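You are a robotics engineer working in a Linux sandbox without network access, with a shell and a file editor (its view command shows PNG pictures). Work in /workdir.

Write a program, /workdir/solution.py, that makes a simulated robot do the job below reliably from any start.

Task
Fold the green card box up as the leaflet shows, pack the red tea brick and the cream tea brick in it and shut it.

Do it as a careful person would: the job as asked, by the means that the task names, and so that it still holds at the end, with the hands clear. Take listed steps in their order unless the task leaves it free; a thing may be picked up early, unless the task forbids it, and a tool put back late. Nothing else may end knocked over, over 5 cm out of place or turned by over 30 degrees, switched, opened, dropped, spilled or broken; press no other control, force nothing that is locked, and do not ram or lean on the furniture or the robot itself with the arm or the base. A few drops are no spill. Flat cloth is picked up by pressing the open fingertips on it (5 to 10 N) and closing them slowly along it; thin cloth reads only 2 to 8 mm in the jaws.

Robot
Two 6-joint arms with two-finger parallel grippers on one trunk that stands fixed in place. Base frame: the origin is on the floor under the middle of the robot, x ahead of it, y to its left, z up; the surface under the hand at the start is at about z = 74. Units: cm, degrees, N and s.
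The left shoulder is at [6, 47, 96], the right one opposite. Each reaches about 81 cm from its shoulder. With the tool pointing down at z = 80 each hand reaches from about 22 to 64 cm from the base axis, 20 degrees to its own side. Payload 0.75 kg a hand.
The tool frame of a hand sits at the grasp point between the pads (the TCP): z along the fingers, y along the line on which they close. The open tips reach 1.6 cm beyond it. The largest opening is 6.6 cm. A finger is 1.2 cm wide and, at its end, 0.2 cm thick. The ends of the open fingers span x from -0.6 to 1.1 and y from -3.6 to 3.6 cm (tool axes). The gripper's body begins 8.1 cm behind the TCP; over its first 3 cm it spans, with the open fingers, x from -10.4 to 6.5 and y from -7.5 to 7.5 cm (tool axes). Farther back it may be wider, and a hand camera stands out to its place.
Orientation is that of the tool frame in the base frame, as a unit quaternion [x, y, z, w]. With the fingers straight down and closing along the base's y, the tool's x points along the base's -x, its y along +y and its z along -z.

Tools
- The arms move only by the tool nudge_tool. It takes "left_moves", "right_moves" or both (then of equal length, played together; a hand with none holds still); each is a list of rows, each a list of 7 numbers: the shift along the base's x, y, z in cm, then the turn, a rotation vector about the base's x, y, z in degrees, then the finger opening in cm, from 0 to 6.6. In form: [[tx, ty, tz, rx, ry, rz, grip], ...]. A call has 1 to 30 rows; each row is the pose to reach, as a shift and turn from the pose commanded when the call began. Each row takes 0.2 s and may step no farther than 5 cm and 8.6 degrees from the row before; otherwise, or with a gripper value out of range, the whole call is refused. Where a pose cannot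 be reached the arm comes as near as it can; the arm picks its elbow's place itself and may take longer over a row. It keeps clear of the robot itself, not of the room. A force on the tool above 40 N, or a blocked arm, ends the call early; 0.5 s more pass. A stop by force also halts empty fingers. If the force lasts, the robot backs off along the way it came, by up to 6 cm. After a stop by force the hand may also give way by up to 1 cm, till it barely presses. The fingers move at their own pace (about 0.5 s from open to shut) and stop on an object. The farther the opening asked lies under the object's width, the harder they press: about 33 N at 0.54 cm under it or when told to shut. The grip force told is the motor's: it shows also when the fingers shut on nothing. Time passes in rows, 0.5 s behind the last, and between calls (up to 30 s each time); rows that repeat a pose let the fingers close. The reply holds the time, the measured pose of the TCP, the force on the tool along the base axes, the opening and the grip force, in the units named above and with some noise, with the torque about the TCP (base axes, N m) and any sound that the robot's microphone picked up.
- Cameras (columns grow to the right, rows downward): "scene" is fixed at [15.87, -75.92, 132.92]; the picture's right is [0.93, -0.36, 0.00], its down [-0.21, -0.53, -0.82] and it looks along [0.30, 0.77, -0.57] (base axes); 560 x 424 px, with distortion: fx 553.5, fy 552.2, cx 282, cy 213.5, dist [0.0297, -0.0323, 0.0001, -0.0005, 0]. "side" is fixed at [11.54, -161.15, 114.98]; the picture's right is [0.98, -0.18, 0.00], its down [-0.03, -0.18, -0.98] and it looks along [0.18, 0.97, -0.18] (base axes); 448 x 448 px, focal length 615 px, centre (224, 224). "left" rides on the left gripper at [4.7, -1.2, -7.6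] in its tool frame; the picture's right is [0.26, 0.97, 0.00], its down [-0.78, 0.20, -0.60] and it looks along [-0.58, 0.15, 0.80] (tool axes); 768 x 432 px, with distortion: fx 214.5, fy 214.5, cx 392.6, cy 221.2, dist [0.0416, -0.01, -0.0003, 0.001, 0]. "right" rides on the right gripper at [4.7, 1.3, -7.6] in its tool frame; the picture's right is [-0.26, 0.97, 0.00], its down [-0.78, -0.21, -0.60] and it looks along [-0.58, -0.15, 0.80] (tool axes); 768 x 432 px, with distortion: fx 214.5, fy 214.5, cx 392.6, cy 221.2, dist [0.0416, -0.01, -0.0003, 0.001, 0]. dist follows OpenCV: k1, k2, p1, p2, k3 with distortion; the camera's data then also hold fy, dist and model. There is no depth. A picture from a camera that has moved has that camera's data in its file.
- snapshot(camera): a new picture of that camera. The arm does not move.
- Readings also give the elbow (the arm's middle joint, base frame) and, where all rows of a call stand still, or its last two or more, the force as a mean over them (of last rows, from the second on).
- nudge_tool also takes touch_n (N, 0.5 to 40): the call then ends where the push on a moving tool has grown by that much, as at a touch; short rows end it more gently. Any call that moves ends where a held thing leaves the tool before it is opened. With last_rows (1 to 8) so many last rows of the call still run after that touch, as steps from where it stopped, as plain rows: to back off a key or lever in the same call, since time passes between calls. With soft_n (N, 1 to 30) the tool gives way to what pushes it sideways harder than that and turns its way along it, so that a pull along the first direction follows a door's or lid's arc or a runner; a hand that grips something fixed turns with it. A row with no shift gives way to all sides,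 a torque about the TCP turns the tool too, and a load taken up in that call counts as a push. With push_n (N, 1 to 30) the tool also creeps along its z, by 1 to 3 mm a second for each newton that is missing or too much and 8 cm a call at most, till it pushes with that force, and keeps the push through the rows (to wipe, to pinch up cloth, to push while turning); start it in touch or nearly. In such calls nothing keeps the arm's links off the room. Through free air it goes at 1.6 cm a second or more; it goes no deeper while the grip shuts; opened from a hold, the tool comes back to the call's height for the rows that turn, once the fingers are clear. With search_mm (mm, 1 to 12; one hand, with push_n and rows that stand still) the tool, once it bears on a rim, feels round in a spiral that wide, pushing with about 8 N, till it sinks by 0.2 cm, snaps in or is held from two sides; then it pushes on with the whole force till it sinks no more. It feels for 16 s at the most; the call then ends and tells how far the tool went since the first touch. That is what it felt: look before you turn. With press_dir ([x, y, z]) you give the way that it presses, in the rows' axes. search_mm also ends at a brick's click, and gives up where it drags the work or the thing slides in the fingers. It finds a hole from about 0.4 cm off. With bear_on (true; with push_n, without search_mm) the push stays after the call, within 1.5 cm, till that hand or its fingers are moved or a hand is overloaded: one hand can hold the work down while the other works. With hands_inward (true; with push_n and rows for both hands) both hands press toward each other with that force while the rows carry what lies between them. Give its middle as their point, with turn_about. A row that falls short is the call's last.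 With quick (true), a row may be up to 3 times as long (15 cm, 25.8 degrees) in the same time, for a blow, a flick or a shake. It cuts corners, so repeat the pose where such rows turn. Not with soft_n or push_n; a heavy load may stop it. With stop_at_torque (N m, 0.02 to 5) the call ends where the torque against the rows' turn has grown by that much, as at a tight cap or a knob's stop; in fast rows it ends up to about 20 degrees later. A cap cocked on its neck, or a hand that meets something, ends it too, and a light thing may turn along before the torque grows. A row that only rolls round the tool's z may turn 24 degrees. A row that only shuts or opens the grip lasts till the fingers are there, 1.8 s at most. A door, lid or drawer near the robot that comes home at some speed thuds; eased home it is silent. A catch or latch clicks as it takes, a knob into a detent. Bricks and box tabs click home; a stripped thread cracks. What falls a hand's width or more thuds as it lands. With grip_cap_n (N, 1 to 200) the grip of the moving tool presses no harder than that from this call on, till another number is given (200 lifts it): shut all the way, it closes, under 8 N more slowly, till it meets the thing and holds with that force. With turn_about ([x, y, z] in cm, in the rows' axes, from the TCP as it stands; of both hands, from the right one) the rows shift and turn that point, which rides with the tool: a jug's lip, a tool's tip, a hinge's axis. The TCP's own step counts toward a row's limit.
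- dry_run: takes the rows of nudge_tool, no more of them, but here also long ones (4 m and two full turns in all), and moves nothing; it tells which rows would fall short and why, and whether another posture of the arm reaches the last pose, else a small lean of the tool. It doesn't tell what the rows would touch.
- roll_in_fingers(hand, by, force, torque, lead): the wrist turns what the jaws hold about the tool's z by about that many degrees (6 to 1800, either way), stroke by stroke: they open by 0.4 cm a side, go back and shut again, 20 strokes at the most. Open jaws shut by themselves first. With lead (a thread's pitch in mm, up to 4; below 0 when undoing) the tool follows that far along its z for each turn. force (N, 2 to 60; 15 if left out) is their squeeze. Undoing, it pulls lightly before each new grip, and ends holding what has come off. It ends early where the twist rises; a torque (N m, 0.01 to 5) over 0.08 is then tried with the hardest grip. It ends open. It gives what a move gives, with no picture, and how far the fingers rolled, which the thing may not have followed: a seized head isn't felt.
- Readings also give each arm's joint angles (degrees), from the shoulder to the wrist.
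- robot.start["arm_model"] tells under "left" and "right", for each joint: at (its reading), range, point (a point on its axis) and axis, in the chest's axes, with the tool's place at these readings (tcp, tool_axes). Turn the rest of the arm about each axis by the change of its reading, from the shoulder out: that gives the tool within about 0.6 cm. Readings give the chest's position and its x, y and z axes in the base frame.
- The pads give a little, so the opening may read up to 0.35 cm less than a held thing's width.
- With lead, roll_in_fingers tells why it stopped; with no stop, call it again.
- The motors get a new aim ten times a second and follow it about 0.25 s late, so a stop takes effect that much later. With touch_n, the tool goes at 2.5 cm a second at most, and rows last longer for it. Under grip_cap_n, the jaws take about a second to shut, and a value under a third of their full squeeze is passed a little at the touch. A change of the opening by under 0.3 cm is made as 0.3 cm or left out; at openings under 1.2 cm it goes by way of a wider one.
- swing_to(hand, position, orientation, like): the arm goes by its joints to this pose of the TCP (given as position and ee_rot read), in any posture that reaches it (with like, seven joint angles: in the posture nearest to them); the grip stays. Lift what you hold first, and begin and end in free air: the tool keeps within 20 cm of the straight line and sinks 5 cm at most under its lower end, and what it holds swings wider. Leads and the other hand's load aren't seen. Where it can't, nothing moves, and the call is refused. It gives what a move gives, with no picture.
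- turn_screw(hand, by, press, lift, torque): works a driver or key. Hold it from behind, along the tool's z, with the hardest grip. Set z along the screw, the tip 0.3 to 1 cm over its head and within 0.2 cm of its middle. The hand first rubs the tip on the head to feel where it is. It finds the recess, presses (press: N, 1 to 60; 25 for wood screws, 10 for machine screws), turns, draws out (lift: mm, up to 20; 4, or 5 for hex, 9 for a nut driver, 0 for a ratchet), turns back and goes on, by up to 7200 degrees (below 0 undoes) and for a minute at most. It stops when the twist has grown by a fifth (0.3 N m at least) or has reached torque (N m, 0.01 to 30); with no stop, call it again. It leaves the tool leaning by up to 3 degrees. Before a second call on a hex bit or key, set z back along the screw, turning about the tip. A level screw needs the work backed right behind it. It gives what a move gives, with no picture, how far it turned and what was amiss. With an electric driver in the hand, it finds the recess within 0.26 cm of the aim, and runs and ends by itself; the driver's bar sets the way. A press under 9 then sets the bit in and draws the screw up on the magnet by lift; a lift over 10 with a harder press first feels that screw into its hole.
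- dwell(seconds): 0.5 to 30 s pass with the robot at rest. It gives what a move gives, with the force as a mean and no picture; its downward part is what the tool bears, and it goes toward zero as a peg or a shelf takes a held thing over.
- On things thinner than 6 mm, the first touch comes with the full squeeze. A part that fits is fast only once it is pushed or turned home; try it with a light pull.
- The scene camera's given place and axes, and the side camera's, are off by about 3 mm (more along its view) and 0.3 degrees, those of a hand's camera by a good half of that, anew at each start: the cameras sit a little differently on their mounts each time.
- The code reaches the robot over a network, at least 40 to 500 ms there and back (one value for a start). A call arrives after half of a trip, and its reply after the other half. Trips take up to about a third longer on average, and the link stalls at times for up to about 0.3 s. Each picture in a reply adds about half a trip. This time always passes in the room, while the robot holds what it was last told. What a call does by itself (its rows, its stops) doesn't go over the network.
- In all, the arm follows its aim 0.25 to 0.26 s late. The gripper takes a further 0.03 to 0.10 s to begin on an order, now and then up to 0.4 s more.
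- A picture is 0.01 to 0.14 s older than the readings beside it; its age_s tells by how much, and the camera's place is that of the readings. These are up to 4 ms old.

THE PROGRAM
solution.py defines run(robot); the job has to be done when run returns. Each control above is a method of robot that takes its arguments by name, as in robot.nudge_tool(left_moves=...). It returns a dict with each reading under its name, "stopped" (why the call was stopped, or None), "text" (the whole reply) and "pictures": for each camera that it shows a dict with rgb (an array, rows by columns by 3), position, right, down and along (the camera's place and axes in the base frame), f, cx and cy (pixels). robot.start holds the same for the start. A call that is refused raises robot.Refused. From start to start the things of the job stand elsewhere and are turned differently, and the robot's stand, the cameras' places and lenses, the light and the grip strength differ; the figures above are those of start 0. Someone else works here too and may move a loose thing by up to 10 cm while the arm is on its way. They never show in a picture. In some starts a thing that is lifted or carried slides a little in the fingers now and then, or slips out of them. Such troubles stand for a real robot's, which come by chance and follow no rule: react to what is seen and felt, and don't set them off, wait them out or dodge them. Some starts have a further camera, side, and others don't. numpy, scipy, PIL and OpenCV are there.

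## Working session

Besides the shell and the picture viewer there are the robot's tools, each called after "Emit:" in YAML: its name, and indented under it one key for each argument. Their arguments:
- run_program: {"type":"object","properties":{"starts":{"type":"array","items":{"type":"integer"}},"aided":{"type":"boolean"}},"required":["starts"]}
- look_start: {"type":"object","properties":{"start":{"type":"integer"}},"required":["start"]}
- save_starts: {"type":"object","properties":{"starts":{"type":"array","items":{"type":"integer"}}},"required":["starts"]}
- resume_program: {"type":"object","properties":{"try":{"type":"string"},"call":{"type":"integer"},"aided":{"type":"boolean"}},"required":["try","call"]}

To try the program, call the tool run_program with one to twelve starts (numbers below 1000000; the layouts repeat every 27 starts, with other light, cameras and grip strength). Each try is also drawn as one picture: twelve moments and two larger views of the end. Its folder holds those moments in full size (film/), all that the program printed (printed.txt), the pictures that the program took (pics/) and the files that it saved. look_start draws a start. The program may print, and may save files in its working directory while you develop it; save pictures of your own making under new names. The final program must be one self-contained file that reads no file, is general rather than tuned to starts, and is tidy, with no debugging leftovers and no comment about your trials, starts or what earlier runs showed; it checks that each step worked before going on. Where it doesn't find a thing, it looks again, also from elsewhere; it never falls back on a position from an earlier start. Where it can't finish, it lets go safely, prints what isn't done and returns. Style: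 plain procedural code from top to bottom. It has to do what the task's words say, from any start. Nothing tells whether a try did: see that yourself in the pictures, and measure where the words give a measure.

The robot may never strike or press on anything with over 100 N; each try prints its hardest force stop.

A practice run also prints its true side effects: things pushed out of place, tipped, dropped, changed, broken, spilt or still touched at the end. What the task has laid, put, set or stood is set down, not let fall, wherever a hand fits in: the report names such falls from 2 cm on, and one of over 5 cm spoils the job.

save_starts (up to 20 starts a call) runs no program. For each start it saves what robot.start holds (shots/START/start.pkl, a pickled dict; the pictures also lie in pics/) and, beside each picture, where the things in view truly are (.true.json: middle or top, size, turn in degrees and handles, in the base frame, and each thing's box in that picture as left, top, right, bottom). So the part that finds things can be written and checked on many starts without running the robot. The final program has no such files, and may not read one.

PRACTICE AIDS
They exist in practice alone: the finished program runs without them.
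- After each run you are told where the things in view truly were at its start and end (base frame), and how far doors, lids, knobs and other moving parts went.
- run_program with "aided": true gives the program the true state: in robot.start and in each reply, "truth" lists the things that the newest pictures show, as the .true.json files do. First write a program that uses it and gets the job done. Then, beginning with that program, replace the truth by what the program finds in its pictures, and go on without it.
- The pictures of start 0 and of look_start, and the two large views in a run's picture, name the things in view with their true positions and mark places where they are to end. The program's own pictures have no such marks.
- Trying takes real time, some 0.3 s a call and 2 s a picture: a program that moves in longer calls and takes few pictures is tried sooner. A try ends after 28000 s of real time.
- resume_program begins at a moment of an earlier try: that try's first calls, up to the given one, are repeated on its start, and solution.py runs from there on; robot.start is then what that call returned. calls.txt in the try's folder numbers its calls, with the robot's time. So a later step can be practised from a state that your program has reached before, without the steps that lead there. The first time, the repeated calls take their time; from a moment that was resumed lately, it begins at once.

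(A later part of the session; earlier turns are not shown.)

```bash
cd /workdir && wc -l src/*.py dev/*.py && cat src/10_base.py src/20_arm.py
```

```text
   64 src/10_base.py
  208 src/20_arm.py
  100 src/30_box.py
  184 src/40_see.py
   50 src/45_room.py
   62 src/50_moves.py
  149 src/60_fold.py
   79 src/62_ears.py
   26 src/65_carry.py
   38 src/70_front.py
   39 dev/calib1.py
   16 dev/calib2.py
   36 dev/calib3.py
   22 dev/cam.py
   30 dev/fric.py
   24 dev/fric2.py
   57 dev/geom.py
   72 dev/h.py
    7 dev/jtrace.py
   91 dev/lib.py
   17 dev/maps.py
  116 dev/old_60_fold.py
   28 dev/rec.py
   23 dev/show.py
   31 dev/stiff.py
    5 dev/sub.py
   12 dev/t1.py
   15 dev/t2.py
   13 dev/t3.py
   11 dev/t4.py
   10 dev/t5.py
    9 dev/t6.py
   10 dev/t7.py
   21 dev/t8.py
    9 dev/t9.py
    9 dev/trace.py
  111 dev/vis.py
 1804 total
"""Folds the green card box as the leaflet shows, packs the two tea bricks and shuts it.

Lengths are in cm, angles in degrees, forces in N.  Places on the box are given as (u, v, h):
u toward its front wall, v along that wall, h above the table.
"""
import re

import cv2
import numpy as np
from scipy.spatial.transform import Rotation

TABLE = 74.0
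HANDS = ('left', 'right')
EX, EY, EZ = np.eye(3)
RAD = np.pi / 180

# What is known: box pose and crease angles, each arm's joint offsets, each camera's mounting error.
BOX = slice(0, 17)
OFFSET = {'left': slice(17, 23), 'right': slice(23, 29)}
MOUNT = {name: slice(29 + 6 * k, 35 + 6 * k) for k, name in enumerate(('left', 'right', 'scene', 'side'))}
X = np.zeros(53)
COV = np.zeros((53, 53))
NOW = {}
ARM = {hand: {} for hand in HANDS}


class GiveUp(Exception):
    """A step that could not be done."""


# ---------------------------------------------------------------- geometry

def unit(v):
    return np.asarray(v, float) / np.linalg.norm(v)


def turn(vector):
    return cv2.Rodrigues(np.asarray(vector, float) * RAD)[0]


def turn_of(M):
    return Rotation.from_matrix(M).as_rotvec() / RAD


def wrap(angle):
    return (angle + 180) % 360 - 180


def heading(angle):
    return np.array([np.cos(angle * RAD), np.sin(angle * RAD), 0.0])


def axes(along, jaws):
    """Tool axes with the fingers along one direction, closing as near as can be along the other."""
    z = unit(along)
    y = unit(jaws - z * (jaws @ z))
    return np.column_stack([np.cross(y, z), y, z])


def leaning(azimuth, tilt, roll=0):
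    """Fingers tilted from straight down toward an azimuth; at roll 0 the camera is on the low side."""
    return turn(EZ * azimuth) @ turn(-EY * tilt) @ np.diag([-1.0, 1, -1]) @ turn(EZ * roll)


# ---------------------------------------------------------------- the arms

UPPER_ARM, FOREARM, HAND, ELBOW_SET = 30.59, 30.0, 20.0, 11.31
STIFFNESS = np.array([90, 310, 280, 75, 105, 23]) * RAD   # N m a degree
FRICTION = np.array([0.17, 0.75, 0.48, 0.08, 0.08, 0.25])  # degrees that a joint trails its command
JOINT_LOW = np.array([-170, -95, 20, -150, 12, -168])
JOINT_HIGH = np.array([170, 64, 160, 150, 120, 168])
WRIST_TO_TOOL = np.array([[0, 0, 1.0], [0, 1, 0], [-1, 0, 0]])


def joints(hand, p, M):
    """Joint angles for a tool pose; beyond reach they are those of the stretched arm."""
    w = p - HAND * M[:, 2] - ARM[hand]['shoulder']
    out, far = np.hypot(w[0], w[1]), min(np.linalg.norm(w), UPPER_ARM + FOREARM - 1e-3)
    waist = np.arctan2(w[1], w[0]) / RAD
    rise = np.arctan2(w[2], out) + np.arccos((UPPER_ARM ** 2 + far ** 2 - FOREARM ** 2) / (2 * UPPER_ARM * far))
    pitch = np.arctan2(w[2] - UPPER_ARM * np.sin(rise), out - UPPER_ARM * np.cos(rise)) / RAD
    shoulder = 90 - rise / RAD - ELBOW_SET
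    N = (turn(EZ * waist) @ turn(-EY * pitch)).T @ M @ WRIST_TO_TOOL.T
    wrist = np.array([np.arctan2(N[1, 0], -N[2, 0]), np.arccos(np.clip(N[0, 0], -1, 1)), np.arctan2(N[0, 1], N[0, 2])])
    return np.r_[waist, shoulder, 90 - pitch - shoulder, wrist / RAD]


def chain(hand, q):
    """Tool pose, and each joint's axis and a point on it."""
    shoulder = ARM[hand]['shoulder']
    A = turn(EZ * q[0])
    elbow = shoulder + UPPER_ARM * (A @ turn(EY * (q[1] + ELBOW_SET)))[:, 2]
    B = A @ turn(EY * (q[1] + q[2] - 90)) @ turn(EX * q[3])
    wrist = elbow + FOREARM * B[:, 0]
    M = B @ turn(EY * q[4]) @ turn(EX * q[5]) @ WRIST_TO_TOOL
    return (wrist + HAND * M[:, 2], M, np.array([EZ, A[:, 1], A[:, 1], B[:, 0], B[:, 1], M[:, 2]]),
            np.array([shoulder, shoulder, elbow, wrist, wrist, wrist]))


def margin(hand, way):
    """Degrees left to the nearest joint limit along a way through (place, axes, ...)."""
    q = np.unwrap([joints(hand, p, M) for p, M, *_ in way], period=360, axis=0)
    return min((q - JOINT_LOW).min(), (JOINT_HIGH - q).min())


def give(hand, q, force):
    """How far the joints yield when the pushing spot of the tool pushes with a force."""
    p, M, axis, point = chain(hand, q)
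    return np.cross(axis, p + M @ ARM[hand]['spot'] - point) @ force / 100 / STIFFNESS


def sag(hand, q):
    _, M, _, point = chain(hand, q)
    out = (point[[2, 3]] - point[0]) @ heading(q[0])
    hand_out = out[1] + 10 * M[:, 2] @ heading(q[0])
    return np.array([0, 0.018 * out[0] + 0.015 * hand_out, 0.018 * (hand_out - out[0]), 0, 0, 0])


def read_joints(hand):
    reply = NOW['reply']
    return joints(hand, np.array(reply[hand + '_position']), Rotation.from_quat(reply[hand + '_ee_rot']).as_matrix())


def tool(hand):
    """Where the tool truly is."""
    return chain(hand, read_joints(hand) + X[OFFSET[hand]])[:2]


def opening(hand):
    return NOW['reply'][hand + '_grip_width']


def forget_command(hand):
    """Takes up the pose where the arm stands as the one aimed at."""
    q = read_joints(hand)
    ARM[hand].update(aim=q, slack=np.zeros(6), trim=np.zeros(6), push=np.zeros(3),
                     command=chain(hand, q - sag(hand, q))[:2], unsure=np.diag([0.5] * 3 + [0.8] * 3) ** 2)


def recall_command(hand):
    """After a move through free air: corrects the copy kept of the commanded pose by where the arm came to."""
    arm = ARM[hand]
    (p, M), read = arm['command'], read_joints(hand)
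    q = joints(hand, p, M)
    _, _, axis, point = chain(hand, q)
    change = np.linalg.inv(np.vstack([np.cross(axis, p - point).T * RAD, M.T @ axis.T]))
    noise = np.diag(0.25 + FRICTION * (1.3 - np.abs(arm['slack']))) ** 2
    gain = arm['unsure'] @ change.T @ np.linalg.inv(change @ arm['unsure'] @ change.T + noise)
    step = gain @ wrap(read - q - sag(hand, read) + FRICTION * arm['slack'])
    arm['command'] = p + step[:3], M @ turn(step[3:])
    arm['unsure'] = arm['unsure'] - gain @ change @ arm['unsure'] + np.diag([0.02] * 3 + [0.04] * 3) ** 2


def command_for(hand, q, push):
    """The pose to command so that the arm, with its sag and friction, comes to q and pushes as asked."""
    arm = ARM[hand]
    load = give(hand, q, push)
    step = q - arm['aim'] + load - give(hand, q, arm['push'])
    arm['slack'] = np.clip(arm['slack'] + step / 0.06, -1, 1)
    arm['aim'], arm['push'] = q, push
    slack = np.where(arm['slack'] * load < -0.1, 0, arm['slack'])
    return chain(hand, q + load + arm['trim'] + FRICTION * slack - sag(hand, q))[:2]


def send(hand, poses, carrying=False, **options):
    """Plays a list of (place, axes, opening). False if it was ended early."""
    arm = ARM[hand]
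    while poses:
        p0, M0 = arm['command']
        rows = [[float(value) for value in (*(p - p0), *turn_of(M @ M0.T), np.clip(grip, 0, 6.6))]
                for p, M, grip in poses[:30]]
        reply = NOW['reply'] = NOW['robot'].nudge_tool(**{hand + '_moves': rows}, **options)
        p, M, arm['grip'] = poses[len(rows) - 1]
        arm['command'] = p, M
        lost = re.search(r'row (\d+).*left the tool', reply['stopped'] or '')
        if lost and not carrying:
            kept = {key: arm[key] for key in ('aim', 'slack', 'push')}
            forget_command(hand)
            arm.update(kept)
            poses = poses[min(int(lost[1]), len(poses) - 1):]
            poses = between((*arm['command'], poses[0][2]), poses[0], 4.8, 8.4) + poses[1:]
        elif reply['stopped'] or 'out of reach' in reply['text']:
            forget_command(hand)
            return False
        else:
            poses = poses[30:]
    return True


def between(a, b, pace, spin):
    """Evenly spaced (place, axes, opening) from just after a up to b."""
    rotation = turn_of(b[1] @ a[1].T)
    count = int(np.ceil(max(np.linalg.norm(b[0] - a[0]) / pace, np.linalg.norm(rotation) / spin, 1)))
    return [(a[0] + (b[0] - a[0]) * f, turn(rotation * f) @ a[1], a[2] + (b[2] - a[2]) * f)
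            for f in np.arange(1, count + 1) / count]


def aimed(hand):
    """The true pose and the opening that were last aimed at."""
    return (*chain(hand, ARM[hand]['aim'] + X[OFFSET[hand]])[:2], ARM[hand]['grip'])


def run_joints(hand, path, push=None, rest=1, **options):
    """Runs along a list of (true joint angles, opening) while the push goes over to the new one."""
    arm = ARM[hand]
    old, new = arm['push'], arm['push'] if push is None else np.asarray(push, float)
    poses = [(*arm['command'], arm['grip'])]
    for k, (q, grip) in enumerate(path):
        force = old + (new - old) * (k + 1) / len(path)
        poses += between(poses[-1], (*command_for(hand, q - X[OFFSET[hand]], force), grip), 4.8, 8.4)
    return send(hand, poses[1:] + poses[-1:] * rest, **options)


def follow(hand, way, pace=1.5, spin=5.0, **options):
    """Runs in straight lines through true (place, axes, opening); None keeps the one before."""
    poses = [aimed(hand)]
    for stop in way:
        stop = [old if new is None else new for old, new in zip(poses[-1], stop)]
        poses += between(poses[-1], stop, pace, spin)
    return run_joints(hand, [(joints(hand, p, M), grip) for p, M, grip in poses[1:]], **options)


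def go(hand, p=None, M=None, grip=None, **options):
    return follow(hand, [(p, M, grip)], **options)


def shift(hand, by, **options):
    return go(hand, aimed(hand)[0] + by, **options)


def settle(hand, within=0.12, tries=3):
    """Corrects the command till the tool stands where it was aimed; each joint comes in again from the same side."""
    arm = ARM[hand]
    for _ in range(tries):
        goal, (p, M) = aimed(hand), tool(hand)
        error = wrap(arm['aim'] - read_joints(hand))
        if np.linalg.norm(goal[0] - p) < within and np.linalg.norm(turn_of(goal[1] @ M.T)) < 8 * within:
            return True
        if np.abs(error).max() > 3:
            forget_command(hand)
            go(hand, *goal)
            continue
        arm['trim'] = np.clip(arm['trim'] + error, -2.5, 2.5)
        q, back = joints(hand, *goal[:2]), np.where(arm['slack'] < 0, 0.3, -0.3)
        run_joints(hand, [(q + back * f, goal[2]) for f in (1, 1, 0.5, 0)])
    return np.linalg.norm(aimed(hand)[0] - tool(hand)[0]) < 3 * within


def swing(hand, p, M, grip=None):
    """Goes by the joints, which is for free air."""
    start, goal = ARM[hand]['aim'] + X[OFFSET[hand]], joints(hand, p, M)
    count = int(np.ceil((np.abs(goal - start) / [3, 3, 4, 7, 7, 8]).max() + 1e-6))
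    grip = ARM[hand]['grip'] if grip is None else grip
    ARM[hand]['trim'] = np.zeros(6)
    done = run_joints(hand, [(start + (goal - start) * f, grip) for f in np.arange(1, count + 1) / count], push=(0, 0, 0))
    if done:
        recall_command(hand)
    return done


def begin(robot):
    start = robot.start
    NOW.update(robot=robot, reply=start)
    for hand in HANDS:
        ARM[hand].update(shoulder=np.array(start['chest position']) + start['arm_model'][hand]['point'][1], grip=6.6,
                         spot=np.zeros(3))
        forget_command(hand)
    X[:] = 0
    COV[:] = np.diag(np.r_[np.ones(17), [0.7, 0.6, 0.7, 1.5, 1.0, 1.8] * 2,
                           ([0.17] * 3 + [0.18] * 3) * 2, ([0.4] * 3 + [0.3] * 3) * 2] ** 2)
```

```bash
cd /workdir && cat src/30_box.py src/45_room.py src/50_moves.py src/60_fold.py
```

```text
# ---------------------------------------------------------------- the box

CARD = 0.27


def both_sides(half):
    return half + [(u, -v) for u, v in reversed(half)]


# name: panel it hangs on, a point of its crease, the crease's axis, its outline on the flat blank
PANELS = {
    'base': (None, None, None, both_sides([(-6.9, 7.68), (6.92, 7.68)])),
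    'front': ('base', (6.92, 0), (0, -1), both_sides([(6.92, 7.7), (11.02, 7.7)])),
    'top': ('front', (11.02, 0), (0, -1), both_sides([(11.02, 7.7), (11.3, 7.7), (11.3, 7.35), (11.7, 7.35)])),
    'inner': ('top', (11.7, 0), (0, -1),
              both_sides([(11.7, 7.35), (15.75, 7.1), (15.75, 5.9), (16.05, 5.8), (16.05, 2.6), (15.75, 2.5)])),
    'back': ('base', (-6.9, 0), (0, 1), both_sides([(-11.01, 7.65), (-6.9, 7.65)])),
    'lid': ('back', (-11.01, 0), (0, 1), both_sides([(-23.8, 7.25), (-11.01, 7.25)])),
    'flap': ('lid', (-23.8, 0), (0, 1), both_sides([(-27.0, 5.55), (-23.8, 6.7)]))}
SIGN = {'+': 1, '-': -1}
for tag, sign in SIGN.items():
    for name, parent, crease, axis, outline in (
            ('side', 'base', (0, 7.65), (sign, 0), [(-6.57, 7.65), (-6.57, 11.8), (6.57, 11.8), (6.57, 7.65)]),
            ('front ear', 'side' + tag, (6.57, 7.65), (0, -1),
             [(6.57, 8.0), (6.57, 11.6), (10.2, 11.6), (12.05, 10.55), (12.05, 8.0)]),
            ('back ear', 'side' + tag, (-6.57, 7.65), (0, 1),
             [(-11.32, 7.95), (-11.32, 10.55), (-9.3, 11.6), (-6.57, 11.6), (-6.57, 7.95)]),
            ('wing', 'lid', (-11.01, 7.2), (sign, 0),
             [(-23.0, 7.2), (-21.75, 10.55), (-15.1, 10.55), (-13.8, 9.9), (-12.7, 9.1), (-11.9, 8.27), (-11.45, 7.2)])):
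        PANELS[name + tag] = (parent, (crease[0], sign * crease[1]), axis, [(u, sign * v) for u, v in outline][::sign])
NAMES = list(PANELS)
ANGLE = {name: 2 + k for k, name in enumerate(NAMES) if k}
SLOTS = [[(6.27, sign * 2.4), (6.67, sign * 2.4), (6.67, sign * 6.0), (6.27, sign * 6.0)][::sign] for sign in (1, -1)]


def panel_frames(state):
    """For each panel the turn and shift that take (u, v, 0) of the flat blank to its place."""
    turns, shifts = [turn(EZ * state[2])], [np.array([state[0], state[1], TABLE + CARD / 2])]
    for name in NAMES[1:]:
        parent, crease, axis, _ = PANELS[name]
        k, crease = NAMES.index(parent), np.array([*crease, 0.0])
        fold = turn(np.array([*axis, 0.0]) * state[ANGLE[name]])
        shifts.append(shifts[k] + turns[k] @ (crease - fold @ crease))
        turns.append(turns[k] @ fold)
    return np.array(turns), np.array(shifts)


def on_panel(name, spot, angles=()):
    """A spot of the flat blank where it would be with some creases at other angles, and its panel's axes."""
    state = X.copy()
    for crease in angles:
        state[ANGLE[crease]] = angles[crease]
    turns, shifts = panel_frames(state)
    k = NAMES.index(name)
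    return turns[k] @ [*spot, 0] + shifts[k], turns[k]


def at(u, v, h):
    """A place given from the middle of the box's base."""
    return np.array([X[0], X[1], TABLE]) + toward(u, v, h)


def toward(u, v, h):
    return turn(EZ * X[2]) @ np.array([u, v, h], float)


def inside(outline, points):
    a = np.array(outline)
    b = np.roll(a, -1, 0)
    x, y = points[:, :1], points[:, 1:2]
    rise = np.where(b[:, 1] == a[:, 1], 1e-9, b[:, 1] - a[:, 1])
    crossed = ((a[:, 1] > y) != (b[:, 1] > y)) & (x < a[:, 0] + (y - a[:, 1]) * (b[:, 0] - a[:, 0]) / rise)
    return crossed.sum(1) % 2 == 1


def cut_edges(step=0.4):
    """Points along the cut edges: panel, (u, v) and the direction out of the card."""
    rows = []
    for k, name in enumerate(NAMES):
        joined = [PANELS[other][3] for other in NAMES if PANELS[other][0] == name or PANELS[name][0] == other]
        for outline in [PANELS[name][3]] + (SLOTS if k == 0 else []):
            for a, b in zip(np.array(outline), np.roll(outline, -1, 0)):
                length = np.linalg.norm(b - a)
                out = np.array([a[1] - b[1], b[0] - a[0]]) / length
                for f in (np.arange(int(length / step)) + 0.5) / max(int(length / step), 1):
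                    point = a + (b - a) * f
                    if not any(inside(other, (point + 0.08 * out)[None])[0] for other in joined):
                        rows.append([k, *point, *out])
    rows = np.array(rows)
    return rows[:, 0].astype(int), rows[:, 1:3], rows[:, 3:]


def hangs_on(name, other):
    return name is not None and (name == other or hangs_on(PANELS[name][0], other))


EDGE_PANEL, EDGE_POINT, EDGE_OUT = cut_edges()
MOVED_BY = np.array([[hangs_on(name, other) for other in NAMES[1:]] for name in NAMES])


# ---------------------------------------------------------------- keeping clear

PLATE = np.array([17.0, 83.0])  # how far ahead and how high the robot's own stand reaches
BODY = np.array([[(-1.5, -4.0, -8.1), (3.0, 4.0, -4.5)], [(-3.0, -7.5, -11.0), (3.0, 7.5, -8.1)],
                 [(-3.0, -4.0, -23.0), (3.0, 4.0, -11.0)], [(-10.4, -2.5, -14.5), (-3.0, 2.5, -8.6)],
                 [(3.0, -2.8, -12.0), (6.5, 2.8, -7.4)]])
BODY_POINTS = np.array([point for low, high in BODY for point in block(*np.linspace(low, high, 3).T)])
SHUT_FINGERS = np.array([[(-0.5, -1.0, -1.0), (1.4, 1.0, 0.5)], [(-1.0, -1.8, -3.0), (2.1, 1.8, -1.0)],
                         [(-1.4, -2.5, -8.1), (3.0, 2.5, -3.0)]])


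def gap_to_body(pose, points, boxes=BODY):
    """How far the nearest of some points is from a gripper's body."""
    local = ((points - pose[0]) @ pose[1])[:, None]
    return np.linalg.norm(local - np.clip(local, boxes[:, 0], boxes[:, 1]), axis=2).min(initial=99)


def raised_card():
    """Points along the edges of the card that stand up from the table."""
    turns, shifts = panel_frames(X)
    points = np.einsum('nij,nj->ni', turns[EDGE_PANEL, :, :2], EDGE_POINT) + shifts[EDGE_PANEL]
    return points[points[:, 2] > TABLE + 1]


def forearm(hand, pose):
    return np.linspace(*chain(hand, joints(hand, *pose[:2]))[3][2:4], 7)


def gap_between(hand, pose, other_pose):
    """How far apart the two arms are."""
    poses = {hand: pose, other(hand): other_pose}
    bodies = [poses[name][0] + BODY_POINTS @ poses[name][1].T for name in HANDS]
    links = [forearm(name, poses[name]) for name in HANDS]
    return min(np.linalg.norm(links[0][:, None] - links[1], axis=2).min() - 7,
               *(min(gap_to_body(poses[name], bodies[1 - k]), gap_to_body(poses[name], links[1 - k]) - 3.5)
                 for k, name in enumerate(HANDS)))


def other(hand):
    return HANDS[1 - HANDS.index(hand)]


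def room(hand, way, other_way=()):
    """What a way has to spare, in cm or in pairs of degrees; below 0 it will not do."""
    points = np.vstack([p + BODY_POINTS @ M.T for p, M, *_ in way])
    spare = [margin(hand, way) / 2, np.linalg.norm(np.maximum(points[:, ::2] - PLATE, 0), axis=1).min() - 1.8,
             points[:, 2].min() - TABLE - 0.8]
    if min(spare) > 0:
        spare += [gap_between(hand, pose, other_pose) - 2.5 for pose in way for other_pose in other_way]
    return min(spare)
# ---------------------------------------------------------------- simple moves

TIP = np.array([0.35, 0.0, 1.74])  # the fingers' ends in tool axes, when shut
EYE = np.array([4.7, 0.0, -7.6])
SIGHT = np.array([-0.58, 0.0, 0.81])
SAFE = TABLE + 14


def tip_of(side, grip):
    """The end of one finger's inner face, in tool axes."""
    return TIP + EY * side * grip / 2


def own_way(hand, p):
    """The azimuth from a hand's shoulder to a place."""
    d = p - ARM[hand]['shoulder']
    return np.arctan2(d[1], d[0]) / RAD


def rise(hand, height=SAFE):
    """Draws the hand up, and back toward its shoulder as far as its reach asks."""
    p, M, _ = aimed(hand)
    if p[2] < height:
        goal = np.array([p[0], p[1], height])
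        while joints(hand, goal, M)[2] < JOINT_LOW[2]:
            goal = goal - heading(own_way(hand, goal)) * 0.5
        go(hand, goal, push=(0, 0, 0), pace=2.5)


def park(hand):
    rise(hand)
    side = 1 if hand == 'left' else -1
    p = np.array([30, 30 * side, TABLE + 24])
    swing(hand, p, leaning(own_way(hand, p), 0), 6.6)


def look_at(hand, target, distance, skew=0, roll=0, tilt=0):
    """Brings a hand's camera over a place, leaning as far as its reach asks, and takes a picture."""
    while tilt < 60:
        M = leaning(own_way(hand, target) + skew, tilt, roll)
        p = target - M @ (EYE + SIGHT * distance)
        p[2] = max(p[2], TABLE + 8)
        if margin(hand, [(p, M)]) > 3:
            break
        tilt += 3
    swing(hand, p, M, 6.6)
    return take(hand)




def drag(hand, spot, goal):
    """Presses the fingertips on a spot of the flat card and draws it to a goal."""
    M = leaning(own_way(hand, spot), 0)
    while margin(hand, [(p - M @ TIP, M) for p in (spot, goal)]) < 3 and M[2, 2] < -0.7:
        M = turn(np.cross(heading(own_way(hand, spot)), EZ) * 4) @ M
    ARM[hand]['spot'] = TIP
    swing(hand, spot - M @ TIP + EZ * 5, M, 3.0)
    go(hand, spot - M @ TIP, push=-EZ * 6)
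    go(hand, goal - M @ TIP, push=-EZ * 6 + unit(goal - spot) * 2, pace=1.0)
    go(hand, push=(0, 0, 0), rest=0)
    shift(hand, EZ * 6)
# ---------------------------------------------------------------- folding panels that lie on the table

# panel: the middle of its crease, the way out to its edge, its width
STRIPS = {'flap': ((-23.8, 0), (-1, 0), 3.2), 'inner': ((11.36, 0), (1, 0), 4.39)}
for tag, sign in SIGN.items():
    STRIPS['side' + tag] = ((0, sign * 7.65), (0, sign), 4.15)
    STRIPS['wing' + tag] = ((-18.4, sign * 7.2), (0, sign), 3.35)
MOST_LEAN = 42


def ray(angle):
    return np.array([np.cos(angle * RAD), np.sin(angle * RAD)])


def slope(name):
    """The angle between a panel and the table."""
    return sum(X[ANGLE[part]] for part in (('front', 'top', 'inner') if name == 'inner' else (name,)))


def across(out, lean, style):
    """Tool axes with the jaws across a crease. The fingers lean inward, and tilt along the crease as the style says."""
    (cos, sin), (flip, tilt) = ray(lean), style
    opens = out * cos + EZ * sin
    return turn(opens * tilt) @ axes(out * sin - EZ * cos, flip * opens)


def corner(style):
    """How much lower than the middle of a tilted fingertip its corner lies."""
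    return 0.5 * abs(np.sin(style[1] * RAD))


def straddle(name, style, inset, lean, grip, lift=0.0):
    """Tool pose with one fingertip on the card inside a crease and the other, leaning up from it, outside."""
    (u, v), out, _ = STRIPS[name]
    out = toward(*out, 0)
    M = across(out, lean, style)
    height = CARD + lift + 0.2 * max(np.sin(lean * RAD), 0)
    return at(u, v, height) - out * inset - M @ tip_of(-style[0], grip) - across(out, lean, (1, 0))[:, 2] * corner(style), M, grip


def astride(name, style, angle, radius, grip):
    """Tool pose with the fingers on either face of a panel, their tips at a radius from its crease."""
    (u, v), out, _ = STRIPS[name]
    out, (cos, sin) = toward(*out, 0), ray(angle)
    M = across(out, angle - 90, style)
    return at(u, v, CARD / 2) + (out * cos + EZ * sin) * (radius + corner(style)) - M @ TIP, M, grip


def best_style(hand, way_for):
    """The way round of the jaws and the least tilt that leave a way room enough: that room, and the style."""
    best = None
    for tilt in (0, 10, -10, 18, -18, 25, -25, 32, -32):
        for flip in (1, -1):
            spare = min(room(hand, way_for((flip, tilt))), 1.5) - 0.02 * abs(tilt)
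            best = (spare, (flip, tilt)) if best is None or spare > best[0] else best
        if best[0] > 1.3 - 0.02 * abs(tilt):
            break
    return best


def fingertip(hand, side):
    p, M = tool(hand)
    return p + M @ tip_of(side, opening(hand))


def feel_flat_edge(hand, name, style, inset, grip):
    """Rolls on the outer fingertip, which stands on the table, till the inner one lands. Gives that lean."""
    lean, lowest = -(CARD / grip) / RAD - 3, np.inf
    for _ in range(9):
        ARM[hand]['spot'] = tip_of(0, grip)
        go(hand, *straddle(name, style, inset, lean, grip, -CARD - grip * np.sin(lean * RAD)), push=-EZ * 6)
        height = fingertip(hand, style[0])[2]
        if height > lowest + 0.025:
            break
        lean, lowest = lean + 1, min(lowest, height)
    return lean - max(height - lowest, 0) / grip / RAD


def prise(hand, name, style):
    """Grips from the card inside the crease to the panel's edge, and turns the hand up about the inner fingertip."""
    (u, v), out, width = STRIPS[name]
    out, rest, flip = toward(*out, 0), slope(name), style[0]
    flat = rest < 4
    inset = min(5.8 - width * np.cos(rest * RAD), 1.2 + rest / 16)
    lean, span = -5.5 if flat else -1, inset + width * np.cos(rest * RAD)
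    go(hand, *straddle(name, style, inset, lean, span + 0.7, width * np.sin(rest * RAD) + 0.9), pace=2.0)
    settle(hand)
    if flat:
        lean = feel_flat_edge(hand, name, style, inset, span + 0.7)
    ARM[hand]['spot'] = tip_of(-flip, span)
    go(hand, *straddle(name, style, inset, lean, span + 0.7), push=-EZ * 3, rest=0)
    go(hand, push=-EZ * 16, rest=0)
    lean -= 0.45
    go(hand, *straddle(name, style, inset, lean, span - 0.2)[:2], width - 1.4, push=-EZ * 17 - out * 3,
       grip_cap_n=14 if rest < 20 else 12)
    caught=(opening(hand), round(fingertip(hand,flip)[2]-fingertip(hand,-flip)[2],2))
    follow(hand, [(*straddle(name, style, inset, lean + (MOST_LEAN - lean) * f, span - 0.2 + (width - span) * f)[:2], None)
                  for f in np.linspace(0, 1, 10)[1:]], spin=6)
    note(hand, f'prise {name} rest {rest:.0f} a {inset:.1f} lean {lean:.1f} span {span:.2f} got {caught}->{opening(hand)} f {NOW["reply"][hand+"_finger_force"]}', name)
    inset = (at(u, v, 0) - fingertip(hand, -flip)) @ out
    follow(hand, [straddle(name, style, inset, lean, grip) for lean, grip in
                  zip(np.linspace(MOST_LEAN, 30, 5), np.linspace(opening(hand), 6.2, 5))],
           push=-EZ * 5, grip_cap_n=200, rest=0)
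    follow(hand, [straddle(name, style, inset, 30, 6.2, 0.5)], push=(0, 0, 0), rest=0)
    follow(hand, [straddle(name, style, inset, 30, 6.2, 5), over(name, style)], pace=2.0, spin=7)


def over(name, style):
    return straddle(name, style, 3.0, 0, 6.6, 6)


def bend(hand, name, style, goal):
    """Pinches a raised panel by its faces and turns it about its crease."""
    width, rest = STRIPS[name][2], slope(name)
    start = max(rest, 38)
    radius = max(1.1, 1.2 / np.tan(rest * RAD) + 0.3)
    goal = goal if radius < 1.4 else min(goal, 125)
    follow(hand, [astride(name, style, start, width + 2.5, 2.0), astride(name, style, rest, width + 0.5, 2.0)], pace=2.0, spin=7)
    settle(hand, 0.2)
    go(hand, *astride(name, style, start, radius, 2.0))
    go(hand, grip=0)
    ARM[hand]['spot'] = TIP + EZ * radius
    caught=opening(hand)
    follow(hand, [astride(name, style, angle, radius, 0) for angle in np.linspace(start, goal, 18)], push=-EZ * 7, spin=7, rest=15)
    note(hand, f'bend {name} rest {rest:.0f} r {radius:.1f} got {caught}->{opening(hand)} F {NOW["reply"][hand+"_ft_force"]} want {goal}', name)
    back = 0.6 * goal - 3
    follow(hand, [astride(name, style, angle, radius, 0) for angle in np.linspace(goal, back, 9)], push=(0, 0, 0), spin=8, rest=0)
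    go(hand, grip=2.4)
    follow(hand, [astride(name, style, back, width + 1, 2.4), over(name, style)], pace=2.0, spin=7)


def strip_way(name, style):
    return [astride(name, style, angle, 1.5, 0) for angle in (40, 65, 90, 115, 140)] + [straddle(name, style, 1.2, -5, 6)]


def fold_strip(hand, name, goal, enough):
    """Bends a panel up to an angle, so that it springs back to no less than enough."""
    style = best_style(hand, lambda style: strip_way(name, style))[1]
    rise(hand, TABLE + 9)
    swing(hand, *over(name, style))
    for attempt in range(6):
        look(hand)
        if slope(name) >= enough:
            return
        if slope(name) < 33:
            prise(hand, name, style)
        else:
            bend(hand, name, style, goal)
    raise GiveUp(f'the {name} is not folded')
```

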